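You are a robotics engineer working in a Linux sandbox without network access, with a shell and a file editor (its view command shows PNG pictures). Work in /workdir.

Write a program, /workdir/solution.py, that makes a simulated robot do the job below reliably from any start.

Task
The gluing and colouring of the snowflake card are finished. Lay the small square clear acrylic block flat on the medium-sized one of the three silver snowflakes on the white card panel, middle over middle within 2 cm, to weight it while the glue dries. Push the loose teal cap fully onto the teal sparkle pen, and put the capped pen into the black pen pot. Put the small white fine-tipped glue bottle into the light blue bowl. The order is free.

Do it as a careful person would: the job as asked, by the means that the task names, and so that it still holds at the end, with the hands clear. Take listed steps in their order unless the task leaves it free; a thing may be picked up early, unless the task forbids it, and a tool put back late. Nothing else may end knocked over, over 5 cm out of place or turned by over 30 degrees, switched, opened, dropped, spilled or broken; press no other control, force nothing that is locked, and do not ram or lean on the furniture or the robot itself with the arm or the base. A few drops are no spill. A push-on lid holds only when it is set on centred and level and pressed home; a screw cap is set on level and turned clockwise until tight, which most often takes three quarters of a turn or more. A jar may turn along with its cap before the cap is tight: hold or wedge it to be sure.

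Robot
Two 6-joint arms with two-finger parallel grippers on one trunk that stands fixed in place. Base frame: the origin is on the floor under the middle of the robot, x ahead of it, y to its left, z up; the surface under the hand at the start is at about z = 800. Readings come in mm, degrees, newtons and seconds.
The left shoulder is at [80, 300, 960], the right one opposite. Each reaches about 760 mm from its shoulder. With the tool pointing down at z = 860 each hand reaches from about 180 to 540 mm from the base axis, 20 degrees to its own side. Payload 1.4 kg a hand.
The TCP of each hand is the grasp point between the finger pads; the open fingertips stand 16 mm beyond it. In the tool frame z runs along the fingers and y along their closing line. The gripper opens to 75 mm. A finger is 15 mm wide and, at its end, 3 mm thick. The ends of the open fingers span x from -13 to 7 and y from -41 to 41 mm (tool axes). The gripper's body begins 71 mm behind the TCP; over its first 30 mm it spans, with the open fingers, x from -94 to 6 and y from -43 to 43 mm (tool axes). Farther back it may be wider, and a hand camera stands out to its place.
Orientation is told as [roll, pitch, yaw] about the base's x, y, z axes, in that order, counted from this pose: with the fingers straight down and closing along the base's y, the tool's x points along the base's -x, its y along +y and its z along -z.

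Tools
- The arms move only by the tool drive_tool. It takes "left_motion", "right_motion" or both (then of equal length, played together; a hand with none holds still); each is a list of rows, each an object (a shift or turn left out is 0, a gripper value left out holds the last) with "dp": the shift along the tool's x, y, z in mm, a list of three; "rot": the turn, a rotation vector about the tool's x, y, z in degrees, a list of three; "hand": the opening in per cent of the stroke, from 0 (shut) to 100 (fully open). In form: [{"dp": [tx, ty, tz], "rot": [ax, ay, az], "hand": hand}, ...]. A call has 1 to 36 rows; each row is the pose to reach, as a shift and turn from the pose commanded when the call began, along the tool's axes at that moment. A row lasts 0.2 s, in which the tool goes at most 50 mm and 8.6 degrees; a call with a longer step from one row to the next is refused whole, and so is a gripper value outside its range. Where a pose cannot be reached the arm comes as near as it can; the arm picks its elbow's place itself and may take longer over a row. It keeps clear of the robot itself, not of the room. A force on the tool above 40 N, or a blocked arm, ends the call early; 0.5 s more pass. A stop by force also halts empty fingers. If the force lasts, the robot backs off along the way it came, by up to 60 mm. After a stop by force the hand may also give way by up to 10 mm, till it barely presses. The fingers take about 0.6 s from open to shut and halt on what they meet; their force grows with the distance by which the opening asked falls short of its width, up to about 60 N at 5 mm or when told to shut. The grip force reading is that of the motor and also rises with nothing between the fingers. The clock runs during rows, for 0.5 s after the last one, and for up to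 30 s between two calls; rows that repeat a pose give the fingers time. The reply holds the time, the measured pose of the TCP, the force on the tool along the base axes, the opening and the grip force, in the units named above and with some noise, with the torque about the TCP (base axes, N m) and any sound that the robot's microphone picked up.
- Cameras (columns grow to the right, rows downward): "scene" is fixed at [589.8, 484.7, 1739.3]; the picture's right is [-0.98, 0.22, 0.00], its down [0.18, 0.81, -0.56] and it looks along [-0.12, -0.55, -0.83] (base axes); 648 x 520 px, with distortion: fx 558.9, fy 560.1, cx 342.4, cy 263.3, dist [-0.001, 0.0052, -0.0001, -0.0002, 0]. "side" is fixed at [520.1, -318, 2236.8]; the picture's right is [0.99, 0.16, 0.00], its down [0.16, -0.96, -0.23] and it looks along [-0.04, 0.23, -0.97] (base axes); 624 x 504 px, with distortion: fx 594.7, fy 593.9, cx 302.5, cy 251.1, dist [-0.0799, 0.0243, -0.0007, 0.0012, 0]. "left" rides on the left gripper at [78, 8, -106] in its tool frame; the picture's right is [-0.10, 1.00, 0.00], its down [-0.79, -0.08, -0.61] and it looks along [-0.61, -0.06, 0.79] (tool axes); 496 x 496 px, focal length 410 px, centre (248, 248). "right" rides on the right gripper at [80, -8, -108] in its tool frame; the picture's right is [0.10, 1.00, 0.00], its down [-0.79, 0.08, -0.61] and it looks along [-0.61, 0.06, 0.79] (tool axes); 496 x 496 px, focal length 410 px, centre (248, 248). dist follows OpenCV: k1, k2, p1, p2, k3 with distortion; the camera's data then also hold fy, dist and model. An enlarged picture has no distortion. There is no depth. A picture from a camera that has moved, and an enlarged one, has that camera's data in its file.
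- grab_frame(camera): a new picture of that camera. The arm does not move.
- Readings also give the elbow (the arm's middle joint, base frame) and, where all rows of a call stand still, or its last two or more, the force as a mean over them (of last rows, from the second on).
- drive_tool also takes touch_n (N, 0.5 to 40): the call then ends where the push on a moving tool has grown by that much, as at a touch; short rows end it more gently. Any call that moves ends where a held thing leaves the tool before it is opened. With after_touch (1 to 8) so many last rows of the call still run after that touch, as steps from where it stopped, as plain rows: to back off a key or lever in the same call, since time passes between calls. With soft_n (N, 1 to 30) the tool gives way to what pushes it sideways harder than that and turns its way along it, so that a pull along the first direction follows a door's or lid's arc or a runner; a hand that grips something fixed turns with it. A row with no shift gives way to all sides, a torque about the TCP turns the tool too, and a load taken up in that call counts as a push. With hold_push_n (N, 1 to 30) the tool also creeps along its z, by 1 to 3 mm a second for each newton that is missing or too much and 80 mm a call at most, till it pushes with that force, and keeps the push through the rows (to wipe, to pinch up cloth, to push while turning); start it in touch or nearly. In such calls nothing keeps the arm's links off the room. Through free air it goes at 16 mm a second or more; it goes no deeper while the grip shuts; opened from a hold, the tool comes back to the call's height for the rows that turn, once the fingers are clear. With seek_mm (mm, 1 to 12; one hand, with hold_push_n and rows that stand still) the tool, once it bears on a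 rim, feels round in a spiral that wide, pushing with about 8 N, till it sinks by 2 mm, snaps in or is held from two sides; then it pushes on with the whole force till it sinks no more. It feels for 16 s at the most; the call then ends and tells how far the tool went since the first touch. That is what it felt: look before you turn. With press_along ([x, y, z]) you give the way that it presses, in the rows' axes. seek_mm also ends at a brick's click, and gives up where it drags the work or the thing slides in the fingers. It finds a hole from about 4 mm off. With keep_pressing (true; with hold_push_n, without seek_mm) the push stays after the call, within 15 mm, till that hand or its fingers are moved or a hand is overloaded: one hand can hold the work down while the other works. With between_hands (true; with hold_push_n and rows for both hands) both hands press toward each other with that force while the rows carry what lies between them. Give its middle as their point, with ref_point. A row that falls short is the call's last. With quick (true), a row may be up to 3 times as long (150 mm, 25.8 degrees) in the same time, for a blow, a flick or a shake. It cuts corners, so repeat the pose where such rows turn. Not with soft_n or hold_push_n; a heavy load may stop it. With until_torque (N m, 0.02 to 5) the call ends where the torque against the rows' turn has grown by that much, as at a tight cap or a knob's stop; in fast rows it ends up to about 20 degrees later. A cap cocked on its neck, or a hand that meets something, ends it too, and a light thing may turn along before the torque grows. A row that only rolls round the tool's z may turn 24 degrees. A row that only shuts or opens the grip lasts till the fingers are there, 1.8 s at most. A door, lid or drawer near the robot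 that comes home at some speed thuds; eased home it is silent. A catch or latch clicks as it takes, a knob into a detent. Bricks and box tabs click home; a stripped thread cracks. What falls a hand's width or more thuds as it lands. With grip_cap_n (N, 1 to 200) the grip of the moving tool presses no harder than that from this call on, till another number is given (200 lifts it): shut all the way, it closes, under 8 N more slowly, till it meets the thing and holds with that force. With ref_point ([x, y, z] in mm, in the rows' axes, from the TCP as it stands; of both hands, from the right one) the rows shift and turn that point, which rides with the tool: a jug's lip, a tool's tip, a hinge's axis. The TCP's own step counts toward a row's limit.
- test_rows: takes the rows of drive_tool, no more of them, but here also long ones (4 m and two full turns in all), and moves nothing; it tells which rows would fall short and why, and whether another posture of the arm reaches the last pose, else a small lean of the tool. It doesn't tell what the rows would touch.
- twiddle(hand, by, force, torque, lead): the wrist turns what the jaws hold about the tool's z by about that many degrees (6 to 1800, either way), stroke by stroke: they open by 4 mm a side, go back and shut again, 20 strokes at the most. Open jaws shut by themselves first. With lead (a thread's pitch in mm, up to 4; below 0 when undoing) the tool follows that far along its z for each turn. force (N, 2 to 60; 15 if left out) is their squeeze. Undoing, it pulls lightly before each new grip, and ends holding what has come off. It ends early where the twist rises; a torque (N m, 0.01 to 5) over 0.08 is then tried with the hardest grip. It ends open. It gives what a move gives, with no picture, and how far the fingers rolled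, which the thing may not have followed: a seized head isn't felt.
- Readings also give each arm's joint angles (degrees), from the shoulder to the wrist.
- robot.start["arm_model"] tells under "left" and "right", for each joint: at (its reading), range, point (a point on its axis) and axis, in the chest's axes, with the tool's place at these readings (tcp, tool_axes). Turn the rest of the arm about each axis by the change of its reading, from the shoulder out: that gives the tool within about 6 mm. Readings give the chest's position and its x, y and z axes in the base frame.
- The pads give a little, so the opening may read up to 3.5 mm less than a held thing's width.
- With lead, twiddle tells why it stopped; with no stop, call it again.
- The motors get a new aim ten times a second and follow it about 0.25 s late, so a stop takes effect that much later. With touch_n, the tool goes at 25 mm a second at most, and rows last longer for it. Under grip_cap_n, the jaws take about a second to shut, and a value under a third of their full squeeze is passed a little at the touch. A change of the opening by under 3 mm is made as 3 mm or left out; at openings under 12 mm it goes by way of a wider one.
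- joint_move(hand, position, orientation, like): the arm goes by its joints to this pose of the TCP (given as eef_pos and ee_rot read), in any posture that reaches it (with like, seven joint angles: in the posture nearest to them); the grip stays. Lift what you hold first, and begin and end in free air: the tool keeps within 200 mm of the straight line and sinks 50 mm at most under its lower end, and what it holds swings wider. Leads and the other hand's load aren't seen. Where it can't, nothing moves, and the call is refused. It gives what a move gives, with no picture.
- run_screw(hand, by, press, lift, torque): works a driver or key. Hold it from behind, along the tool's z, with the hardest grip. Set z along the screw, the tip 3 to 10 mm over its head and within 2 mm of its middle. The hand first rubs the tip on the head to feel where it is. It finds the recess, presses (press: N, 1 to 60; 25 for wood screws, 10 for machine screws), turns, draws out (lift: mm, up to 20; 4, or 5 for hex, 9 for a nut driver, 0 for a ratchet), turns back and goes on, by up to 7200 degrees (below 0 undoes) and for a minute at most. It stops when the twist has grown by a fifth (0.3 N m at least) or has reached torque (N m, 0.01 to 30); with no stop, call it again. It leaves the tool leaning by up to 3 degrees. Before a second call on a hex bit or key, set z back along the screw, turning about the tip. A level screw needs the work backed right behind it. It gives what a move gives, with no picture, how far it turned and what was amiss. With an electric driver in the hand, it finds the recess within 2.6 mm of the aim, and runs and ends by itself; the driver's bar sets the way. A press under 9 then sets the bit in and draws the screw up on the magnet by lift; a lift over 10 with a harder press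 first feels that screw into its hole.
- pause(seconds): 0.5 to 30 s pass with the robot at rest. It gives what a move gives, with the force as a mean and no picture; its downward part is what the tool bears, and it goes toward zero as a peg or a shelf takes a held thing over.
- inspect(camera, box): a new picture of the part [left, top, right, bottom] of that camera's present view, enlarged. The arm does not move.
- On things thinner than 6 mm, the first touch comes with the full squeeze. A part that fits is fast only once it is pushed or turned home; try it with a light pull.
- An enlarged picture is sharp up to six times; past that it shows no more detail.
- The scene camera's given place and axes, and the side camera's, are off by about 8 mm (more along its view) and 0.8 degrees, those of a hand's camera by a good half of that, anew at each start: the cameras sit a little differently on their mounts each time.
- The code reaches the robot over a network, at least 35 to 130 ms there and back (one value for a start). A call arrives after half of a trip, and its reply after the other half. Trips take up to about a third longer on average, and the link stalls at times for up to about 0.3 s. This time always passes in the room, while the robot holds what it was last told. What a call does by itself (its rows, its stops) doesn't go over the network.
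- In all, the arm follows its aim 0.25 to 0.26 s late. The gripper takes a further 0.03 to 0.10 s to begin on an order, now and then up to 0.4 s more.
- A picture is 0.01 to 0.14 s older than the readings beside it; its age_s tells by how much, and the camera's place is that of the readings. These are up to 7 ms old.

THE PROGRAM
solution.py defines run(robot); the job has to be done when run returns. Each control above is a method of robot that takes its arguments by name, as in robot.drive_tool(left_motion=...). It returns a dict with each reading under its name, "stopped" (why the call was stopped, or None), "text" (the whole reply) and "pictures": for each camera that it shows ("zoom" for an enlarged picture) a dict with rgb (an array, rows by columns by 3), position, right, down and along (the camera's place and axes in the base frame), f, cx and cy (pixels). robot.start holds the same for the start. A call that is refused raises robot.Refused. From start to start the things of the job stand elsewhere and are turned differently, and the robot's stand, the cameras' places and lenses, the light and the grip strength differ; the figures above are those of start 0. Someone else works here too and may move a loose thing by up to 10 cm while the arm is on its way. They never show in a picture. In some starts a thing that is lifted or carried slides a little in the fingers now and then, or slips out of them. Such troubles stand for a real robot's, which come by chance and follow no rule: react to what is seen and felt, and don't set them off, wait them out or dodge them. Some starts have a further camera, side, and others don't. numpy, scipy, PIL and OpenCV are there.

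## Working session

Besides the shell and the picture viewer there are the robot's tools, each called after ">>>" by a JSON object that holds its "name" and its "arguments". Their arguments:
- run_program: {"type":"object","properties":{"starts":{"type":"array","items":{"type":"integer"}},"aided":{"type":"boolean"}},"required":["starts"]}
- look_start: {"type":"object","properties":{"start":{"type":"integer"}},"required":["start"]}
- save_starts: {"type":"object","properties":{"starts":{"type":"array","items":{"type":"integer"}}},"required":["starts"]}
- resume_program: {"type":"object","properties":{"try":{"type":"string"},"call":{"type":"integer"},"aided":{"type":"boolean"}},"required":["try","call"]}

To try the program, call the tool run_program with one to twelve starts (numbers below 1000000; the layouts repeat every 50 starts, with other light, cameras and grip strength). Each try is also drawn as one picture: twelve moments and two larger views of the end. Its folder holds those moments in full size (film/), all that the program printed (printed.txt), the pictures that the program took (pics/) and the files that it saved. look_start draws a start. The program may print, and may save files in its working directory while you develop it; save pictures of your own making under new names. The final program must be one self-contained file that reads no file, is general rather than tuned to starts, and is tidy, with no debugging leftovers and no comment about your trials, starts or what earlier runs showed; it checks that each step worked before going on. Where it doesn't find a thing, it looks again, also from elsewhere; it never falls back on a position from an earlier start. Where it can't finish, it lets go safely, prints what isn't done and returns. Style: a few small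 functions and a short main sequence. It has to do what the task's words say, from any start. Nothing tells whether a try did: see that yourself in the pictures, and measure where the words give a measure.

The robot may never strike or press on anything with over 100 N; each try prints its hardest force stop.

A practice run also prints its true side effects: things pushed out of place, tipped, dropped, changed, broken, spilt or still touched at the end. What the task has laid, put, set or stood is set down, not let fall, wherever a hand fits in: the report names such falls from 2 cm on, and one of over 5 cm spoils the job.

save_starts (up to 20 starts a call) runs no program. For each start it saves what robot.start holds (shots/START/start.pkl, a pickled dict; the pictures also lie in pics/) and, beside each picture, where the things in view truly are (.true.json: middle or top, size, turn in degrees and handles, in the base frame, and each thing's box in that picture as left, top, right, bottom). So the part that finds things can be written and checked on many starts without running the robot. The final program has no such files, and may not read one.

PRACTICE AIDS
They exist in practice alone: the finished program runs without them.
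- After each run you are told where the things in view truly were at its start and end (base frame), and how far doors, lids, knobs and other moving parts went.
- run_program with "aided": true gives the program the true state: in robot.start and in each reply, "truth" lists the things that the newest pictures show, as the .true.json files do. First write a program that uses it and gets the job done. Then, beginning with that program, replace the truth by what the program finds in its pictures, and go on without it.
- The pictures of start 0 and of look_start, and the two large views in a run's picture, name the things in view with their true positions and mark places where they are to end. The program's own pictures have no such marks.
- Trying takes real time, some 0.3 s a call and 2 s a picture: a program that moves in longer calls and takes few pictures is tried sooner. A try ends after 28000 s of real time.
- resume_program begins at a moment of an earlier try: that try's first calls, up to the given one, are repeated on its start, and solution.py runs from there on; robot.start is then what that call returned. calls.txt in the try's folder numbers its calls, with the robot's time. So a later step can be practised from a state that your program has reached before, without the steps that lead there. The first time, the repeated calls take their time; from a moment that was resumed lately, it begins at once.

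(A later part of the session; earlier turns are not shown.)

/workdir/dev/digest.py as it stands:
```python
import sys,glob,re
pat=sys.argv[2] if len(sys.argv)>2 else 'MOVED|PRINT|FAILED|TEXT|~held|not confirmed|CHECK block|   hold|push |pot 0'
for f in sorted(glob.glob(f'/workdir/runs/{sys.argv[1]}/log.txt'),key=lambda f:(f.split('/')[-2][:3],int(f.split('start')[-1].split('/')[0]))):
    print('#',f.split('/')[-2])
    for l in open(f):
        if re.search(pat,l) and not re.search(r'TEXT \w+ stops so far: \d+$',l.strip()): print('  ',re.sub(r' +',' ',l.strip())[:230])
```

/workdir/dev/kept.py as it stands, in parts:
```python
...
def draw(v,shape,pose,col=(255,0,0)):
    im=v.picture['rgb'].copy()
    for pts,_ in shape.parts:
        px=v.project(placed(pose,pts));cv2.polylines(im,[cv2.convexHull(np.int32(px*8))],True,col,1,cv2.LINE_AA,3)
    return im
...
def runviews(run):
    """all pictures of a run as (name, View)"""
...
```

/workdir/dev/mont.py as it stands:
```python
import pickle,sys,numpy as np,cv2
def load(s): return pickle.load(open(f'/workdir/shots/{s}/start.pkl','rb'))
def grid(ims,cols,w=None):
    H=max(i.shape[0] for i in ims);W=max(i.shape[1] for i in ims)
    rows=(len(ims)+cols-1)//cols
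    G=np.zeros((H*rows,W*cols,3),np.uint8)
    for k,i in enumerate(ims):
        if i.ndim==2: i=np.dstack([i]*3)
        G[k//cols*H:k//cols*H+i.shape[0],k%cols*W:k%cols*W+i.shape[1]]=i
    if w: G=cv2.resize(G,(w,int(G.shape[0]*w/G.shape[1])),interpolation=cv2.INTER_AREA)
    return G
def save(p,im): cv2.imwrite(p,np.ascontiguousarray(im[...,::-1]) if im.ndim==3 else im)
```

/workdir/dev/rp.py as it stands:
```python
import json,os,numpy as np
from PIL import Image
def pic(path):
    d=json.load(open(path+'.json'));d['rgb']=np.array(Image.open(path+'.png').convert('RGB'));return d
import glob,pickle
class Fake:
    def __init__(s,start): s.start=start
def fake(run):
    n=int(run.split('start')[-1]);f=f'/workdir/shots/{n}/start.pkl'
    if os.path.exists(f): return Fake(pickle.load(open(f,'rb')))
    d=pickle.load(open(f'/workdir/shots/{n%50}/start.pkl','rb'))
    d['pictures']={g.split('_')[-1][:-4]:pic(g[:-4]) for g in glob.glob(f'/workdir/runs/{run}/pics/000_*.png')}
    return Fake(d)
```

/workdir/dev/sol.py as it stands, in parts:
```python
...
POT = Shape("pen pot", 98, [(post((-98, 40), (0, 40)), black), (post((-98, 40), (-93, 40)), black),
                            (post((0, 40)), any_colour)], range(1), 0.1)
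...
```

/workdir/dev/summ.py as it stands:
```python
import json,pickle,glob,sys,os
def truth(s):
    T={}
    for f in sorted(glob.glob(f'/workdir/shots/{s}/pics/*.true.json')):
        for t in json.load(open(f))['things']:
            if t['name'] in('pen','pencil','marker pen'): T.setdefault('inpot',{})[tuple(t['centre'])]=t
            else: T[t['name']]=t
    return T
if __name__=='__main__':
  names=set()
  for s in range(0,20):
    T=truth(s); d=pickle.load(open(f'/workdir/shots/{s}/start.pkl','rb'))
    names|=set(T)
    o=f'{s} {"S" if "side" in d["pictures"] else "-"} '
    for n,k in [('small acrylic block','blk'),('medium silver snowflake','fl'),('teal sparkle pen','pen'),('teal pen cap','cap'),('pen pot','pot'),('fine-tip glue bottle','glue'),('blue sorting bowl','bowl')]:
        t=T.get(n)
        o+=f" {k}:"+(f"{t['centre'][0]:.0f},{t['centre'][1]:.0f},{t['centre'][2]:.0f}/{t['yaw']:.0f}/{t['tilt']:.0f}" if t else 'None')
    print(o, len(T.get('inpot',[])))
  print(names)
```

>>> {"name": "run_program", "arguments": {"starts": [126,128,131,132,135,136,138,139,150,152,153,154], "aided": true}}

```text
start 126: the program ran to its end; ended at 453 s after 322 calls; force stops 0; side effects: none; picture: runs/060_start126/film.png
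truly, at the start (base frame, mm): small acrylic block middle [553.0, -57.0, 805.0], turned 41.0 degrees; medium silver snowflake middle [727.0, 3.0, 804.0], turned -88.0 degrees; teal sparkle pen middle [495.0, 99.0, 806.0], turned -90.0 degrees; pen pot middle [450.0, 349.0, 849.0], turned -19.0 degrees; fine-tip glue bottle middle [575.0, -120.0, 812.0], turned -90.0 degrees; blue sorting bowl middle [409.0, -240.0, 821.0], turned 96.0 degrees; pencil middle [426.0, 328.0, 889.0], turned 43.0 degrees; marker pen middle [435.0, 357.0, 871.0], turned 87.0 degrees; pen middle [456.0, 321.0, 875.0], turned 101.0 degrees; pen middle [446.0, 377.0, 875.0], turned -83.0 degrees; pen middle [476.0, 339.0, 875.0], turned 163.0 degrees; pencil middle [474.0, 370.0, 889.0], turned -138.0 degrees; silver sparkle pen middle [664.0, -368.0, 806.0], turned 95.0 degrees; glue nozzle middle [615.0, -120.0, 812.0], turned -90.0 degrees; silver pen cap middle [669.0, -424.0, 806.0], turned 95.0 degrees; teal pen cap middle [560.0, 130.0, 820.0], turned -90.0 degrees
truly, at the end (base frame, mm): small acrylic block middle [722.0, -1.0, 809.0], turned 24.0 degrees; medium silver snowflake middle [727.0, 3.0, 804.0], turned -88.0 degrees; teal sparkle pen middle [453.0, 349.0, 873.0], turned -34.0 degrees; pen pot middle [450.0, 349.0, 849.0], turned -19.0 degrees; fine-tip glue bottle middle [409.0, -240.0, 827.0], turned -40.0 degrees; blue sorting bowl middle [409.0, -240.0, 821.0], turned 96.0 degrees; teal pen cap middle [453.0, 349.0, 929.0], turned -68.0 degrees; pencil middle [426.0, 328.0, 889.0], turned 43.0 degrees; pen middle [446.0, 377.0, 875.0], turned -83.0 degrees; marker pen middle [435.0, 357.0, 871.0], turned 87.0 degrees; pen middle [456.0, 321.0, 875.0], turned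 101.0 degrees; pencil middle [474.0, 370.0, 889.0], turned -138.0 degrees; pen middle [476.0, 339.0, 875.0], turned 163.0 degrees; glue nozzle middle [433.0, -211.0, 839.0], turned -40.0 degrees

start 128: the program ran to its end; ended at 424 s after 291 calls; force stops 0; side effects: none; picture: runs/060_start128/film.png
truly, at the start (base frame, mm): small acrylic block middle [544.0, 129.0, 805.0], turned -174.0 degrees; medium silver snowflake middle [727.0, 103.0, 804.0], turned -88.0 degrees; teal sparkle pen middle [495.0, 199.0, 806.0], turned -90.0 degrees; pen pot middle [442.0, 415.0, 849.0], turned 162.0 degrees; fine-tip glue bottle middle [575.0, -20.0, 812.0], turned -90.0 degrees; blue sorting bowl middle [485.0, -275.0, 821.0], turned 14.0 degrees; pencil middle [418.0, 393.0, 889.0], turned 43.0 degrees; pen middle [447.0, 387.0, 875.0], turned 98.0 degrees; marker pen middle [457.0, 408.0, 871.0], turned -92.0 degrees; pen middle [416.0, 425.0, 875.0], turned -16.0 degrees; pen middle [435.0, 443.0, 875.0], turned -78.0 degrees; pencil middle [465.0, 437.0, 889.0], turned -136.0 degrees; teal pen cap middle [560.0, 230.0, 820.0], turned -90.0 degrees; large acrylic block middle [655.0, 375.0, 806.0], turned -82.0 degrees; silver sparkle pen middle [664.0, -268.0, 806.0], turned 95.0 degrees; silver pen cap middle [669.0, -324.0, 806.0], turned 95.0 degrees
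truly, at the end (base frame, mm): small acrylic block middle [725.0, 102.0, 809.0], turned 164.0 degrees; medium silver snowflake middle [727.0, 103.0, 804.0], turned -88.0 degrees; teal sparkle pen middle [436.0, 415.0, 873.0], turned -19.0 degrees; pen pot middle [442.0, 415.0, 849.0], turned 162.0 degrees; fine-tip glue bottle middle [485.0, -276.0, 827.0], turned -65.0 degrees; blue sorting bowl middle [485.0, -275.0, 821.0], turned 14.0 degrees; teal pen cap middle [436.0, 415.0, 929.0], turned -83.0 degrees; pencil middle [418.0, 393.0, 889.0], turned 43.0 degrees; pen middle [416.0, 425.0, 875.0], turned -16.0 degrees; pen middle [447.0, 387.0, 875.0], turned 98.0 degrees; pen middle [435.0, 443.0, 875.0], turned -78.0 degrees; pencil middle [465.0, 437.0, 889.0], turned -136.0 degrees; marker pen middle [457.0, 408.0, 871.0], turned -91.0 degrees; glue nozzle middle [518.0, -256.0, 839.0], turned -65.0 degrees

start 131: the program ran to its end; ended at 401 s after 281 calls; force stops 0; side effects: none; picture: runs/060_start131/film.png
truly, at the start (base frame, mm): small acrylic block middle [400.0, 87.0, 805.0], turned -86.0 degrees; medium silver snowflake middle [677.0, 103.0, 804.0], turned -88.0 degrees; teal sparkle pen middle [445.0, 199.0, 806.0], turned -90.0 degrees; pen pot middle [443.0, 497.0, 849.0], turned -86.0 degrees; fine-tip glue bottle middle [525.0, -20.0, 812.0], turned -90.0 degrees; blue sorting bowl middle [468.0, -171.0, 821.0], turned -76.0 degrees; teal pen cap middle [510.0, 230.0, 820.0], turned -90.0 degrees; pen middle [444.0, 469.0, 875.0], turned 96.0 degrees; pen middle [420.0, 480.0, 875.0], turned 34.0 degrees; pencil middle [472.0, 483.0, 889.0], turned 155.0 degrees; pencil middle [414.0, 510.0, 889.0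], turned -24.0 degrees; marker pen middle [444.0, 514.0, 871.0], turned 21.0 degrees; pen middle [467.0, 512.0, 875.0], turned -150.0 degrees; silver sparkle pen middle [614.0, -268.0, 806.0], turned 95.0 degrees; large acrylic block middle [605.0, 375.0, 806.0], turned -82.0 degrees; silver pen cap middle [619.0, -324.0, 806.0], turned 95.0 degrees
truly, at the end (base frame, mm): small acrylic block middle [678.0, 101.0, 809.0], turned -108.0 degrees; medium silver snowflake middle [677.0, 103.0, 804.0], turned -88.0 degrees; teal sparkle pen middle [448.0, 493.0, 873.0], turned 54.0 degrees; pen pot middle [443.0, 497.0, 849.0], turned -86.0 degrees; fine-tip glue bottle middle [468.0, -172.0, 827.0], turned -89.0 degrees; blue sorting bowl middle [468.0, -171.0, 821.0], turned -76.0 degrees; teal pen cap middle [448.0, 493.0, 929.0], turned 58.0 degrees; pen middle [420.0, 480.0, 875.0], turned 34.0 degrees; pencil middle [414.0, 510.0, 889.0], turned -24.0 degrees; pen middle [444.0, 469.0, 875.0], turned 96.0 degrees; pencil middle [472.0, 483.0, 889.0], turned 155.0 degrees; marker pen middle [444.0, 514.0, 871.0], turned 21.0 degrees; pen middle [467.0, 512.0, 875.0], turned -150.0 degrees; glue nozzle middle [506.0, -171.0, 839.0], turned -89.0 degrees; large acrylic block middle [605.0, 375.0, 806.0], turned -82.0 degrees; medium snowflake die middle [595.0, -425.0, 800.0], turned -90.0 degrees

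start 132: the program ran to its end; ended at 432 s after 316 calls; force stops 0; side effects: none; picture: runs/060_start132/film.png
truly, at the start (base frame, mm): small acrylic block middle [468.0, -52.0, 805.0], turned 95.0 degrees; medium silver snowflake middle [727.0, 3.0, 804.0], turned -88.0 degrees; teal sparkle pen middle [495.0, 99.0, 806.0], turned -90.0 degrees; pen pot middle [508.0, 311.0, 849.0], turned -89.0 degrees; fine-tip glue bottle middle [575.0, -120.0, 812.0], turned -90.0 degrees; blue sorting bowl middle [473.0, -324.0, 821.0], turned 3.0 degrees; pencil middle [480.0, 326.0, 889.0], turned -27.0 degrees; pen middle [484.0, 295.0, 875.0], turned 31.0 degrees; pen middle [508.0, 283.0, 875.0], turned 93.0 degrees; marker pen middle [510.0, 328.0, 871.0], turned 18.0 degrees; pen middle [532.0, 325.0, 875.0], turned -153.0 degrees; pencil middle [536.0, 296.0, 889.0], turned 152.0 degrees; silver sparkle pen middle [664.0, -368.0, 806.0], turned 95.0 degrees; glue nozzle middle [615.0, -120.0, 812.0], turned -90.0 degrees; silver pen cap middle [669.0, -424.0, 806.0], turned 95.0 degrees; teal pen cap middle [560.0, 130.0, 820.0], turned -90.0 degrees
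truly, at the end (base frame, mm): small acrylic block middle [719.0, 5.0, 809.0], turned 65.0 degrees; medium silver snowflake middle [727.0, 3.0, 804.0], turned -88.0 degrees; teal sparkle pen middle [512.0, 303.0, 873.0], turned -5.0 degrees; pen pot middle [508.0, 311.0, 849.0], turned -89.0 degrees; fine-tip glue bottle middle [474.0, -324.0, 828.0], turned -88.0 degrees; blue sorting bowl middle [473.0, -324.0, 821.0], turned 3.0 degrees; pencil middle [480.0, 326.0, 889.0], turned -27.0 degrees; teal pen cap middle [512.0, 303.0, 929.0], turned -56.0 degrees; pen middle [484.0, 295.0, 875.0], turned 31.0 degrees; pen middle [508.0, 283.0, 875.0], turned 93.0 degrees; marker pen middle [510.0, 328.0, 871.0], turned 18.0 degrees; pencil middle [536.0, 296.0, 889.0], turned 152.0 degrees; pen middle [532.0, 325.0, 875.0], turned -153.0 degrees; glue nozzle middle [512.0, -323.0, 839.0], turned -88.0 degrees

start 135: the program ran to its end; ended at 408 s after 299 calls; force stops 0; side effects: none; picture: runs/060_start135/film.png
truly, at the start (base frame, mm): small acrylic block middle [475.0, 0.0, 805.0], turned 60.0 degrees; medium silver snowflake middle [727.0, 53.0, 804.0], turned -88.0 degrees; teal sparkle pen middle [495.0, 149.0, 806.0], turned -90.0 degrees; pen pot middle [493.0, 300.0, 849.0], turned -169.0 degrees; fine-tip glue bottle middle [575.0, -70.0, 812.0], turned -90.0 degrees; blue sorting bowl middle [516.0, -286.0, 821.0], turned -44.0 degrees; pen middle [465.0, 296.0, 875.0], turned 13.0 degrees; pen middle [473.0, 321.0, 875.0], turned -49.0 degrees; pencil middle [483.0, 270.0, 889.0], turned 72.0 degrees; pencil middle [503.0, 330.0, 889.0], turned -107.0 degrees; marker pen middle [510.0, 301.0, 871.0], turned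 -63.0 degrees; pen middle [511.0, 278.0, 875.0], turned 127.0 degrees; silver sparkle pen middle [664.0, -318.0, 806.0], turned 95.0 degrees; teal pen cap middle [560.0, 180.0, 820.0], turned -90.0 degrees; silver pen cap middle [669.0, -374.0, 806.0], turned 95.0 degrees; gold sparkle pen middle [701.0, -322.0, 806.0], turned 98.0 degrees
truly, at the end (base frame, mm): small acrylic block middle [722.0, 53.0, 809.0], turned 69.0 degrees; medium silver snowflake middle [727.0, 53.0, 804.0], turned -88.0 degrees; teal sparkle pen middle [492.0, 293.0, 873.0], turned 8.0 degrees; pen pot middle [493.0, 300.0, 849.0], turned -169.0 degrees; fine-tip glue bottle middle [522.0, -288.0, 828.0], turned -91.0 degrees; blue sorting bowl middle [516.0, -286.0, 821.0], turned -44.0 degrees; teal pen cap middle [492.0, 293.0, 929.0], turned -132.0 degrees; pen middle [465.0, 296.0, 875.0], turned 13.0 degrees; pen middle [473.0, 321.0, 875.0], turned -49.0 degrees; pencil middle [483.0, 270.0, 889.0], turned 72.0 degrees; pencil middle [503.0, 330.0, 889.0], turned -107.0 degrees; pen middle [511.0, 278.0, 875.0], turned 127.0 degrees; marker pen middle [510.0, 301.0, 871.0], turned -62.0 degrees; glue nozzle middle [559.0, -288.0, 841.0], turned -91.0 degrees

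start 136: the program ran to its end; ended at 691 s after 462 calls; force stops 0; side effects: pen teal on the floor; picture: runs/060_start136/film.png
truly, at the start (base frame, mm): small acrylic block middle [511.0, -67.0, 805.0], turned -3.0 degrees; medium silver snowflake middle [727.0, 3.0, 804.0], turned -88.0 degrees; teal sparkle pen middle [495.0, 99.0, 806.0], turned -90.0 degrees; pen pot middle [459.0, 303.0, 849.0], turned 176.0 degrees; fine-tip glue bottle middle [575.0, -120.0, 812.0], turned -90.0 degrees; blue sorting bowl middle [413.0, -255.0, 821.0], turned 165.0 degrees; pen middle [431.0, 306.0, 875.0], turned -2.0 degrees; pencil middle [441.0, 276.0, 889.0], turned 57.0 degrees; pen middle [445.0, 328.0, 875.0], turned -64.0 degrees; pen middle [471.0, 277.0, 875.0], turned 112.0 degrees; marker pen middle [475.0, 300.0, 871.0], turned -77.0 degrees; pencil middle [476.0, 330.0, 889.0], turned -122.0 degrees; silver sparkle pen middle [664.0, -368.0, 806.0], turned 95.0 degrees; glue nozzle middle [615.0, -120.0, 812.0], turned -90.0 degrees; silver pen cap middle [669.0, -424.0, 806.0], turned 95.0 degrees; teal pen cap middle [560.0, 130.0, 820.0], turned -90.0 degrees
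truly, at the end (base frame, mm): small acrylic block middle [715.0, -1.0, 809.0], turned 24.0 degrees; medium silver snowflake middle [727.0, 3.0, 804.0], turned -88.0 degrees; teal sparkle pen middle [313.0, 207.0, 69.0], turned -38.0 degrees; pen pot middle [459.0, 303.0, 849.0], turned 176.0 degrees; fine-tip glue bottle middle [412.0, -255.0, 827.0], turned -48.0 degrees; blue sorting bowl middle [413.0, -255.0, 821.0], turned 165.0 degrees; pen middle [431.0, 306.0, 875.0], turned -2.0 degrees; pencil middle [441.0, 276.0, 889.0], turned 57.0 degrees; pen middle [445.0, 328.0, 875.0], turned -64.0 degrees; pencil middle [476.0, 330.0, 889.0], turned -122.0 degrees; pen middle [471.0, 277.0, 875.0], turned 112.0 degrees; marker pen middle [475.0, 300.0, 871.0], turned -77.0 degrees; glue nozzle middle [438.0, -227.0, 839.0], turned -48.0 degrees

start 138: the program ran to its end; ended at 525 s after 359 calls; force stops 0; side effects: none; picture: runs/060_start138/film.png
truly, at the start (base frame, mm): small acrylic block middle [475.0, 40.0, 805.0], turned -114.0 degrees; medium silver snowflake middle [727.0, 103.0, 804.0], turned -88.0 degrees; teal sparkle pen middle [495.0, 199.0, 806.0], turned -90.0 degrees; pen pot middle [513.0, 330.0, 849.0], turned -7.0 degrees; fine-tip glue bottle middle [575.0, -20.0, 812.0], turned -90.0 degrees; blue sorting bowl middle [494.0, -270.0, 821.0], turned -168.0 degrees; pencil middle [494.0, 304.0, 889.0], turned 55.0 degrees; marker pen middle [497.0, 334.0, 871.0], turned 100.0 degrees; pen middle [503.0, 356.0, 875.0], turned -71.0 degrees; pen middle [525.0, 304.0, 875.0], turned 113.0 degrees; pencil middle [532.0, 356.0, 889.0], turned -126.0 degrees; pen middle [541.0, 326.0, 875.0], turned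 175.0 degrees; teal pen cap middle [560.0, 230.0, 820.0], turned -90.0 degrees; silver sparkle pen middle [664.0, -268.0, 806.0], turned 95.0 degrees; silver pen cap middle [669.0, -324.0, 806.0], turned 95.0 degrees; medium snowflake die middle [645.0, -425.0, 800.0], turned -90.0 degrees
truly, at the end (base frame, mm): small acrylic block middle [722.0, 103.0, 809.0], turned -106.0 degrees; medium silver snowflake middle [727.0, 103.0, 804.0], turned -88.0 degrees; teal sparkle pen middle [519.0, 324.0, 873.0], turned 20.0 degrees; pen pot middle [513.0, 330.0, 849.0], turned -7.0 degrees; fine-tip glue bottle middle [496.0, -271.0, 828.0], turned -91.0 degrees; blue sorting bowl middle [494.0, -270.0, 821.0], turned -168.0 degrees; teal pen cap middle [519.0, 324.0, 929.0], turned -141.0 degrees; pencil middle [494.0, 304.0, 889.0], turned 55.0 degrees; pen middle [503.0, 356.0, 875.0], turned -71.0 degrees; marker pen middle [497.0, 334.0, 871.0], turned 100.0 degrees; pencil middle [532.0, 356.0, 889.0], turned -126.0 degrees; pen middle [525.0, 304.0, 875.0], turned 113.0 degrees; pen middle [541.0, 326.0, 875.0], turned 175.0 degrees; glue nozzle middle [534.0, -272.0, 840.0], turned -91.0 degrees

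start 139: the program ran to its end; ended at 412 s after 289 calls; force stops 0; side effects: none; picture: runs/060_start139/film.png
truly, at the start (base frame, mm): small acrylic block middle [440.0, 69.0, 805.0], turned -3.0 degrees; medium silver snowflake middle [627.0, 53.0, 804.0], turned -88.0 degrees; teal sparkle pen middle [395.0, 149.0, 806.0], turned -90.0 degrees; pen pot middle [437.0, 305.0, 849.0], turned 138.0 degrees; fine-tip glue bottle middle [475.0, -70.0, 812.0], turned -90.0 degrees; blue sorting bowl middle [324.0, -199.0, 821.0], turned -143.0 degrees; pencil middle [467.0, 315.0, 889.0], turned -160.0 degrees; marker pen middle [448.0, 292.0, 871.0], turned -115.0 degrees; pen middle [442.0, 333.0, 875.0], turned -102.0 degrees; pen middle [430.0, 278.0, 875.0], turned 74.0 degrees; pen middle [417.0, 324.0, 875.0], turned -40.0 degrees; large acrylic block middle [555.0, 325.0, 806.0], turned -82.0 degrees; pencil middle [407.0, 295.0, 889.0], turned 19.0 degrees; teal pen cap middle [460.0, 180.0, 820.0], turned -90.0 degrees; cream note card middle [655.0, 325.0, 800.0], turned -87.0 degrees; white background card middle [570.0, 450.0, 800.0], turned -94.0 degrees
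truly, at the end (base frame, mm): small acrylic block middle [631.0, 50.0, 809.0], turned -24.0 degrees; medium silver snowflake middle [627.0, 53.0, 804.0], turned -88.0 degrees; teal sparkle pen middle [438.0, 304.0, 873.0], turned -39.0 degrees; pen pot middle [437.0, 305.0, 849.0], turned 138.0 degrees; fine-tip glue bottle middle [323.0, -199.0, 828.0], turned -12.0 degrees; blue sorting bowl middle [324.0, -199.0, 821.0], turned -143.0 degrees; teal pen cap middle [438.0, 304.0, 929.0], turned -157.0 degrees; pencil middle [407.0, 295.0, 889.0], turned 19.0 degrees; pen middle [417.0, 324.0, 875.0], turned -40.0 degrees; pen middle [442.0, 333.0, 874.0], turned -102.0 degrees; pen middle [430.0, 278.0, 875.0], turned 74.0 degrees; pencil middle [467.0, 315.0, 889.0], turned -160.0 degrees; marker pen middle [453.0, 285.0, 872.0], turned 125.0 degrees; glue nozzle middle [330.0, -162.0, 839.0], turned -12.0 degrees; large acrylic block middle [555.0, 325.0, 806.0], turned -82.0 degrees; silver sparkle pen middle [564.0, -318.0, 806.0], turned 95.0 degrees

start 150: the program ran to its end; ended at 425 s after 283 calls; force stops 0; side effects: none; picture: runs/060_start150/film.png
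truly, at the start (base frame, mm): small acrylic block middle [452.0, -39.0, 805.0], turned -28.0 degrees; medium silver snowflake middle [727.0, 3.0, 804.0], turned -88.0 degrees; teal sparkle pen middle [495.0, 99.0, 806.0], turned -90.0 degrees; pen pot middle [446.0, 280.0, 849.0], turned 5.0 degrees; fine-tip glue bottle middle [575.0, -120.0, 812.0], turned -90.0 degrees; blue sorting bowl middle [487.0, -332.0, 821.0], turned 37.0 degrees; pen middle [430.0, 304.0, 875.0], turned -59.0 degrees; marker pen middle [429.0, 281.0, 871.0], turned 112.0 degrees; pencil middle [433.0, 251.0, 889.0], turned 67.0 degrees; pencil middle [459.0, 309.0, 889.0], turned -114.0 degrees; pen middle [463.0, 257.0, 875.0], turned 125.0 degrees; pen middle [474.0, 282.0, 875.0], turned -173.0 degrees; silver sparkle pen middle [664.0, -368.0, 806.0], turned 95.0 degrees; glue nozzle middle [615.0, -120.0, 812.0], turned -90.0 degrees; silver pen cap middle [669.0, -424.0, 806.0], turned 95.0 degrees; teal pen cap middle [560.0, 130.0, 820.0], turned -90.0 degrees
truly, at the end (base frame, mm): small acrylic block middle [721.0, 4.0, 809.0], turned -24.0 degrees; medium silver snowflake middle [728.0, 2.0, 804.0], turned -88.0 degrees; teal sparkle pen middle [453.0, 281.0, 873.0], turned 12.0 degrees; pen pot middle [446.0, 280.0, 849.0], turned 5.0 degrees; fine-tip glue bottle middle [490.0, -333.0, 828.0], turned -90.0 degrees; blue sorting bowl middle [487.0, -332.0, 821.0], turned 37.0 degrees; teal pen cap middle [453.0, 281.0, 929.0], turned -88.0 degrees; pen middle [430.0, 304.0, 875.0], turned -59.0 degrees; pencil middle [433.0, 251.0, 889.0], turned 67.0 degrees; pencil middle [459.0, 309.0, 889.0], turned -114.0 degrees; marker pen middle [429.0, 281.0, 871.0],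 turned 112.0 degrees; pen middle [463.0, 257.0, 875.0], turned 125.0 degrees; pen middle [474.0, 282.0, 875.0], turned -173.0 degrees; glue nozzle middle [528.0, -333.0, 840.0], turned -90.0 degrees

start 152: the program ran to its end; ended at 436 s after 292 calls; force stops 0; side effects: none; picture: runs/060_start152/film.png
truly, at the start (base frame, mm): small acrylic block middle [472.0, -49.0, 805.0], turned 103.0 degrees; medium silver snowflake middle [727.0, 3.0, 804.0], turned -88.0 degrees; teal sparkle pen middle [495.0, 99.0, 806.0], turned -90.0 degrees; pen pot middle [505.0, 321.0, 849.0], turned -76.0 degrees; fine-tip glue bottle middle [575.0, -120.0, 812.0], turned -90.0 degrees; blue sorting bowl middle [576.0, -382.0, 821.0], turned 98.0 degrees; pencil middle [474.0, 329.0, 889.0], turned -14.0 degrees; pen middle [485.0, 300.0, 875.0], turned 44.0 degrees; marker pen middle [503.0, 338.0, 871.0], turned 30.0 degrees; pen middle [511.0, 294.0, 875.0], turned 106.0 degrees; pen middle [526.0, 340.0, 875.0], turned -140.0 degrees; pencil middle [536.0, 312.0, 889.0], turned 165.0 degrees; silver sparkle pen middle [664.0, -368.0, 806.0], turned 95.0 degrees; glue nozzle middle [615.0, -120.0, 812.0], turned -90.0 degrees; silver pen cap middle [669.0, -424.0, 806.0], turned 95.0 degrees; teal pen cap middle [560.0, 130.0, 820.0], turned -90.0 degrees
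truly, at the end (base frame, mm): small acrylic block middle [723.0, 2.0, 809.0], turned 115.0 degrees; medium silver snowflake middle [727.0, 3.0, 804.0], turned -88.0 degrees; teal sparkle pen middle [509.0, 315.0, 873.0], turned -41.0 degrees; pen pot middle [505.0, 321.0, 849.0], turned -76.0 degrees; fine-tip glue bottle middle [576.0, -382.0, 827.0], turned -90.0 degrees; blue sorting bowl middle [576.0, -382.0, 821.0], turned 98.0 degrees; pencil middle [474.0, 329.0, 889.0], turned -14.0 degrees; teal pen cap middle [509.0, 315.0, 929.0], turned -72.0 degrees; pen middle [485.0, 300.0, 875.0], turned 44.0 degrees; marker pen middle [503.0, 338.0, 871.0], turned 31.0 degrees; pen middle [511.0, 294.0, 875.0], turned 106.0 degrees; pen middle [526.0, 340.0, 875.0], turned -140.0 degrees; pencil middle [536.0, 312.0, 889.0], turned 165.0 degrees; glue nozzle middle [614.0, -382.0, 839.0], turned -90.0 degrees

start 153: the program ran to its end; ended at 417 s after 294 calls; force stops 0; side effects: none; picture: runs/060_start153/film.png
truly, at the start (base frame, mm): small acrylic block middle [481.0, -26.0, 805.0], turned 19.0 degrees; medium silver snowflake middle [727.0, 3.0, 804.0], turned -88.0 degrees; teal sparkle pen middle [495.0, 99.0, 806.0], turned -90.0 degrees; pen pot middle [453.0, 313.0, 849.0], turned 66.0 degrees; fine-tip glue bottle middle [575.0, -120.0, 812.0], turned -90.0 degrees; blue sorting bowl middle [520.0, -359.0, 821.0], turned -27.0 degrees; pen middle [425.0, 311.0, 875.0], turned 2.0 degrees; pencil middle [434.0, 339.0, 889.0], turned -53.0 degrees; marker pen middle [444.0, 299.0, 871.0], turned 172.0 degrees; pen middle [465.0, 338.0, 875.0], turned -112.0 degrees; pencil middle [472.0, 287.0, 889.0], turned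 128.0 degrees; pen middle [481.0, 317.0, 875.0], turned -174.0 degrees; silver sparkle pen middle [664.0, -368.0, 806.0], turned 95.0 degrees; glue nozzle middle [615.0, -120.0, 812.0], turned -90.0 degrees; silver pen cap middle [669.0, -424.0, 806.0], turned 95.0 degrees; teal pen cap middle [560.0, 130.0, 820.0], turned -90.0 degrees
truly, at the end (base frame, mm): small acrylic block middle [723.0, 3.0, 809.0], turned -24.0 degrees; medium silver snowflake middle [727.0, 2.0, 804.0], turned -88.0 degrees; teal sparkle pen middle [461.0, 314.0, 873.0], turned 19.0 degrees; pen pot middle [453.0, 313.0, 849.0], turned 66.0 degrees; fine-tip glue bottle middle [519.0, -360.0, 827.0], turned -90.0 degrees; blue sorting bowl middle [520.0, -359.0, 821.0], turned -27.0 degrees; teal pen cap middle [461.0, 314.0, 929.0], turned -31.0 degrees; pencil middle [434.0, 339.0, 889.0], turned -53.0 degrees; pen middle [425.0, 311.0, 875.0], turned 2.0 degrees; marker pen middle [444.0, 299.0, 871.0], turned 173.0 degrees; pencil middle [472.0, 287.0, 889.0], turned 128.0 degrees; pen middle [465.0, 338.0, 875.0], turned -112.0 degrees; pen middle [481.0, 317.0, 875.0], turned -174.0 degrees; glue nozzle middle [557.0, -361.0, 838.0], turned -90.0 degrees

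start 154: the program ran to its end; ended at 714 s after 483 calls; force stops 0; side effects: none; picture: runs/060_start154/film.png
truly, at the start (base frame, mm): small acrylic block middle [459.0, -67.0, 805.0], turned 144.0 degrees; medium silver snowflake middle [677.0, -47.0, 804.0], turned -88.0 degrees; teal sparkle pen middle [445.0, 49.0, 806.0], turned -90.0 degrees; pen pot middle [396.0, 241.0, 849.0], turned -92.0 degrees; fine-tip glue bottle middle [525.0, -170.0, 812.0], turned -90.0 degrees; blue sorting bowl middle [413.0, -270.0, 821.0], turned -154.0 degrees; pen middle [421.0, 253.0, 875.0], turned -156.0 degrees; pencil middle [423.0, 224.0, 889.0], turned 149.0 degrees; marker pen middle [399.0, 257.0, 871.0], turned 14.0 degrees; pen middle [394.0, 213.0, 875.0], turned 90.0 degrees; pencil middle [369.0, 258.0, 889.0], turned -30.0 degrees; pen middle [371.0, 227.0, 875.0], turned 28.0 degrees; large acrylic block middle [605.0, 225.0, 806.0], turned -82.0 degrees; white background card middle [620.0, 350.0, 800.0], turned -94.0 degrees; glue nozzle middle [565.0, -170.0, 812.0], turned -90.0 degrees; teal pen cap middle [510.0, 80.0, 820.0], turned -90.0 degrees
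truly, at the end (base frame, mm): small acrylic block middle [675.0, -48.0, 809.0], turned -157.0 degrees; medium silver snowflake middle [677.0, -48.0, 804.0], turned -88.0 degrees; teal sparkle pen middle [394.0, 238.0, 873.0], turned -69.0 degrees; pen pot middle [396.0, 241.0, 849.0], turned -92.0 degrees; fine-tip glue bottle middle [413.0, -270.0, 827.0], turned -39.0 degrees; blue sorting bowl middle [413.0, -270.0, 821.0], turned -154.0 degrees; teal pen cap middle [394.0, 238.0, 929.0], turned -103.0 degrees; pencil middle [369.0, 258.0, 889.0], turned -30.0 degrees; pen middle [371.0, 227.0, 875.0], turned 28.0 degrees; marker pen middle [399.0, 257.0, 871.0], turned 14.0 degrees; pen middle [421.0, 253.0, 875.0], turned -156.0 degrees; pencil middle [423.0, 224.0, 889.0], turned 149.0 degrees; pen middle [394.0, 213.0, 875.0], turned 90.0 degrees; glue nozzle middle [437.0, -241.0, 839.0], turned -39.0 degrees; silver sparkle pen middle [614.0, -418.0, 806.0], turned 95.0 degrees; large acrylic block middle [605.0, 225.0, 806.0], turned -82.0 degrees
```

```bash
cd /workdir; python3 dev/digest.py '060_*' 'MOVED|PRINT|CRASH|TEXT|~held' | grep -v "joint 4 at its end" | grep -v "PRINT Done"| cut -c1-190; grep -A45 "pass_pen" runs/060_start136/log.txt | head -60 | cut -c1-420
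```

```text
# 060_start126
   TEXT left stopped in row 8 (left hand): the held thing left the tool; the commanded pose is now the measured one
   386s PRINT Setback: left hand: stopped in row 8 (left hand): the held thing left the tool; the commanded pose is now the measured one.
# 060_start128
   ~held teal sparkle pen left off in tool by [ 7.1 -1.7 -3.4] left 352.8
# 060_start131
# 060_start132
   366s PRINT Setback: the left hand misses the block.
   ~MOVED small acrylic block [468. -52. 805.] -> [471. 43. 805.] yaw 88.0 tilt 0 between 356s and 379s
# 060_start135
# 060_start136
   TEXT left heard: thud
   TEXT left heard: thud
   344s PRINT Setback: the pen is not seen in the pot.
   410s PRINT Setback: the pen is not to be seen.
   480s PRINT Setback: the pen is not to be seen.
   554s PRINT Setback: the pen is not to be seen.
   626s PRINT Setback: the pen is not to be seen.
   690s PRINT Not done: the pen is not capped and in the pot.
# 060_start138
   250s PRINT Setback: the pen had to be moved first.
   453s PRINT Setback: the left hand misses the block.
   ~MOVED small acrylic block [475. 40. 805.] -> [513. -10. 805.] yaw -118.0 tilt 0 between 442s and 466s
# 060_start139
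   ~MOVED marker pen [448. 292. 871.] -> [453. 285. 872.] yaw 125.0 tilt 86 between 343s and 352s
# 060_start150
# 060_start152
# 060_start153
   ~held fine-tip glue bottle right off in tool by [-7.7 2.1 2.1] right 185.7
# 060_start154
   376s PRINT Setback: the pen is not seen in the pot.
   436s PRINT Setback: the pen is not to be seen.
   505s PRINT Setback: the pen is not to be seen.
   579s PRINT Setback: the pen is not to be seen.
   651s PRINT Setback: the pen is not to be seen.
   714s PRINT Not done: the pen is not capped and in the pot.
== pass_pen 236s [-16. -32. 108.  62.  79. -11.] [ 14.   6.  70.  66. 101.  16.]
236s inspect scene cap@[562.6 130.4 820. ]/0:0.62 -> cap@[562.6 130.4 820. ]/0:0.64 cpu0.0
236s best_grasp cap@[562.6 130.4 820. ]/0:0.64 -> left h-80 p61 a0 cpu0.2
  confirm cap 0.58 [-1.   0.5  0. ]
  grip left 11.2 31.5 [560.2 136.2 836.2] [-5.0, 1.1, -0.1]
256s lift cap@[562.6 130.4 820. ]/0:0.64 left h-80 p61 a0 -> left cpu0.2
  creep 19 67/4.5 66/0.9 63/4.1 62/2.8 59/1.1 55/1.3 50/6.7 48/3.8 46/1.0 42/3.5 39/1.1 35/1.3 31/0.6 26/0.9 22/0.8 19/0.7 14/0.5 9/0.5 5/0.8 ang [1.5 0.1]
  capfit 0.53/0.62:4 0.55/0.60:1 0.53/0.61:0 0.56/0.61:0 0.49/0.60:0 0.60:0 0.58:0 0.59:0 0.59:0 0.59:0 0.58:0 0.58:0 0.53:0 0.59:0
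  push 15.0 ['stopped', 'text', 'time', 'chest position', 'chest axes', 'truth', 'pictures', 'arm_model', 'heard']
== cap_pen 312s [ 9. 43. 62. 66. 25. 66.] [-16. -29. 109.  63.  80.  -7.]
319s inspect scene pen pot@[316.  208.5 898. ]/0:0.22 -> pen pot@[313. 206. 898.]/0:0.22 cpu0.1
  teal scene 0
  teal side 70
   hold pen [0.43, 0.49] [ 2.8 -1.4  1.   0.  -0.  -1.5]
   hold pen [0.45, 0.47] [-0.1 -0.4 -0.2  0.  -0.   0.2]
  pot 5 est butt [ -0.3   0.7 136.9] true butt [-146.8  -96.   136.6] mid [-148.  -96.  206.]
  pot 13 est butt [ 1.  -0.3  9.2] true butt [-145.8  -97.    10.9] mid [-147.  -97.   79.]
  potmiss 3/-0 0/-1 0/0 1/1 0/0 0/0 1/0 0/-1 0/1 1/0 1/-1 0/1
  TEXT left heard: thud
  TEXT left heard: thud
344s inspect scene pen pot@[313. 206. 898.]/0:0.22 -> pen pot@[315.5 208.  898. ]/0:0.22 cpu0.1
  teal scene 0
  teal side 0
344s PRINT Setback: the pen is not seen in the pot.
348s inspect scene pen pot@[315.5 208.  898. ]/0:0.22 -> pen pot@[313.5 206.5 898. ]/0:0.22 cpu0.1
  teal scene 0
  teal side 0
410s PRINT Setback: the pen is not to be seen.
422s inspect scene pen pot@[313.5 206.5 898. ]/0:0.22 -> pen pot@[323.5 215.  898. ]/0:0.22 cpu0.1
  teal scene 0
  teal side 0
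480s PRINT Setback: the pen is not to be seen.
495s inspect scene pen pot@[323.5 215.  898. ]/0:0.22 -> pen pot@[323.5 215.  898. ]/0:0.21 cpu0.1
  teal scene 0
  teal side 0
554s PRINT Setback: the pen is not to be seen.
565s inspect scene pen pot@[323.5 215.  898. ]/0:0.21 -> pen pot@[323.5 215.  898. ]/0:0.21 cpu0.1
  teal scene 0
  teal side 0
626s PRINT Setback: the pen is not to be seen.
  flake [0. 0. 0.] 0.147
641s inspect scene block@[515.1 -66.  805. ]/87:0.44 -> block@[515.1 -66.  805. ]/87:0.42 cpu0.1
641s best_grasp block@[515.1 -66.  805. ]/87:0.42 -> right h270 p42 a-20 cpu0.3
  confirm block 0.54 [1.6 0.9 0. ]
  grip right 47.2 26.1 [489.6 -63.5 817. ] [-1.9, -0.5, 1.4]
661s lift block@[515.1 -66.  805. ]/87:0.42 right h270 p42 a-20 -> right cpu0.3
```

```bash
cd /workdir && head -24 runs/060_start136/log.txt | cut -c1-200; cat runs/060_start136/pics/000_scene.json; echo; grep -B3 -A16 "== cap_pen" runs/060_start154/log.txt | cut -c1-200;  cat runs/060_start154/pics/000_scene.json; ls runs/060_start154/pics | head -8; cat > /tmp/t6.py <<'EOF'
import sys;sys.path.insert(0,'/workdir/dev')
from kept import *
b,names,get=runviews('060_start136')
v=get([n for n in names if 'scene' in n][1])
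im=draw(v,POT,(np.array([316,208,898.]),np.eye(3)));v.picture['rgb']=im;im=draw(v,POT,(np.array([459,303,898.]),np.eye(3)),(0,255,0))
save('/workdir/v/k50.png',cv2.resize(im,None,fx=1.7,fy=1.7,interpolation=cv2.INTER_CUBIC))
EOF
timeout 100 python3 /tmp/t6.py
```

```text
12s inspect scene pen pot@[460.  300.5 898. ]/0:0.18 -> pen pot@[460.  300.5 898. ]/0:0.19 cpu0.1
12s inspect scene pen pot@[343.  230.5 898. ]/0:0.16 -> pen pot@[324. 214. 898.]/0:0.22 cpu0.1
128s inspect scene pen pot@[324. 214. 898.]/0:0.22 -> pen pot@[316.  208.5 898. ]/0:0.22 cpu0.1
128s inspect scene bowl@[ 419.6 -252.6  841. ]/0:0.63 -> bowl@[ 417.1 -255.6  841. ]/0:0.65 cpu0.1
128s inspect scene bowl@[ 417.6 -255.1  841. ]/0:0.52 -> bowl@[ 417.1 -255.6  841. ]/0:0.62 cpu0.1
128s inspect scene pen@[497.6  99.4 805.5]/90:0.46 -> pen@[497.1  98.9 805.5]/90:0.55 cpu0.5
128s inspect scene glue bottle@[ 575.6 -119.6  812. ]/0:0.42 -> glue bottle@[ 575.6 -120.1  812. ]/1:0.44 cpu0.3
128s inspect scene glue bottle@[ 575.6 -119.6  812. ]/0:0.40 -> glue bottle@[ 575.6 -120.1  812. ]/1:0.44 cpu0.3
128s inspect scene block@[515.1 -65.5 805. ]/87:0.43 -> block@[515.1 -66.  805. ]/87:0.44 cpu0.2
128s inspect scene cap@[562.6 130.9 820. ]/0:0.54 -> cap@[562.6 130.4 820. ]/0:0.62 cpu0.0
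128s inspect scene cap@[556.1 119.9 805.3]/-121:0.51 -> cap@[556.3 120.3 805.3]/-122:0.61 cpu0.1
== get_ready 128s [-15. -31. 108.  62.  80. -11.] [-15. -31. 108.  62.  80. -11.]
  pen pot 0.22 [-143.   -94.5] 0
  bowl 0.65 [ 4.1 -0.6] 0
  pen 0.55 [ 2.1 -0.1] 90
  glue bottle 0.44 [ 0.6 -0.1] 1
  block 0.44 [4.1 1. ] 87
  cap 0.62 [2.6 0.4] 0
  fixed ('scene', array([-3.1, -0.9, -1.9, -0.1,  0.2, -0.3])) ('side', array([-0.3, 11. , -0.9, -0.1,  0. , -0.1]))
CHECK glue scene False 0.02 bowl 0.65
CHECK glue side False 0.01 bowl 0.65
128s inspect scene bowl@[ 417.1 -255.6  841. ]/0:0.65 -> bowl@[ 417.1 -255.6  841. ]/0:0.63 cpu0.1
128s inspect scene glue bottle@[ 575.6 -120.1  812. ]/1:0.44 -> glue bottle@[ 575.6 -119.6  812. ]/1:0.44 cpu0.3
128s best_grasp glue bottle@[ 575.6 -119.6  812. ]/1:0.44 -> right h0 p65 a0 cpu0.1
{"position": [859.4, 622.1, 1466.8], "right": [-0.8269, 0.5624, 0.0], "down": [0.3092, 0.4546, -0.8353], "along": [-0.4698, -0.6907, -0.5498], "f": 722.0, "cx": 342.4, "cy": 263.3, "fy": 723.5, "dist": [-0.001, 0.0052, -0.0001, -0.0002, 0], "model": "radial", "age_s": 0.042}
  creep 18 70/3.1 69/2.5 67/2.3 63/1.1 59/1.8 55/3.0 52/4.0 50/0.7 46/2.1 41/1.4 38/0.6 34/0.4 29/1.3 24/1.1 21/1.0 16/1.1 11/0.5 7/0.1 ang [2.6 1.3]
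  capfit 0.62/0.65:3 0.61/0.62:0 0.64/0.62:1 0.64/0.64:0 0.63:0 0.63:0 0.61:0 0.63:0 0.61:0 0.60:0 0.61:0 0.61:0 0.60:2
  push 10.0 ['stopped', 'text', 'time', 'chest position', 'chest axes', 'truth', 'pictures', 'arm_model', 'heard']
== cap_pen 341s [15. 38. 70. 69. 29. 80.] [-18. -33. 109.  62.  77. -10.]
348s inspect scene pen pot@[398.  240.5 898. ]/0:0.60 -> pen pot@[398. 242. 898.]/0:0.50 cpu0.1
  teal scene 0
  teal side 445
   hold pen [0.49, 0.3] [ 1.9 -2.7 -0.4  0.   1.3 -0.6]
   hold pen [0.43, 0.29] [0.8 0.3 1.5 0.  0.6 0.1]
  pot 5 est butt [ -3.2 -10.1 136.3] true butt [ -3.   -9.  136.6] mid [ -3.  -9. 206.]
  pot 13 est butt [-0.7 -4.4  8.5] true butt [-2.2 -1.8  9.6] mid [-1. -3. 79.]
  potmiss 1/2 2/-4 1/-1 1/0 0/-0 1/-0 1/1 2/0 1/1 1/-0 2/3 0/0
376s inspect scene pen pot@[398. 242. 898.]/0:0.50 -> pen pot@[398. 242. 898.]/0:0.10 cpu0.1
376s inspect side pen pot@[398. 242. 898.]/0:0.50 -> pen pot@[398.  240.5 898. ]/0:0.59 cpu0.0
  teal scene 0
  teal side 221
376s PRINT Setback: the pen is not seen in the pot.
380s inspect scene pen pot@[398.  240.5 898. ]/0:0.59 ->  cpu0.1
380s inspect side pen pot@[398.  240.5 898. ]/0:0.59 -> pen pot@[398.  240.5 898. ]/0:0.60 cpu0.0
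  teal scene 0
{"position": [-93.9, 677.5, 1870.9], "right": [-0.8356, -0.5494, 0.0], "down": [-0.3972, 0.6041, -0.6908], "along": [0.3795, -0.5772, -0.723], "f": 729.8, "cx": 342.4, "cy": 263.3, "fy": 731.3, "dist": [-0.001, 0.0052, -0.0001, -0.0002, 0], "model": "radial", "age_s": 0.046}000_left.json
000_left.png
000_right.json
000_right.png
000_scene.json
000_scene.png
000_side.json
000_side.png
```

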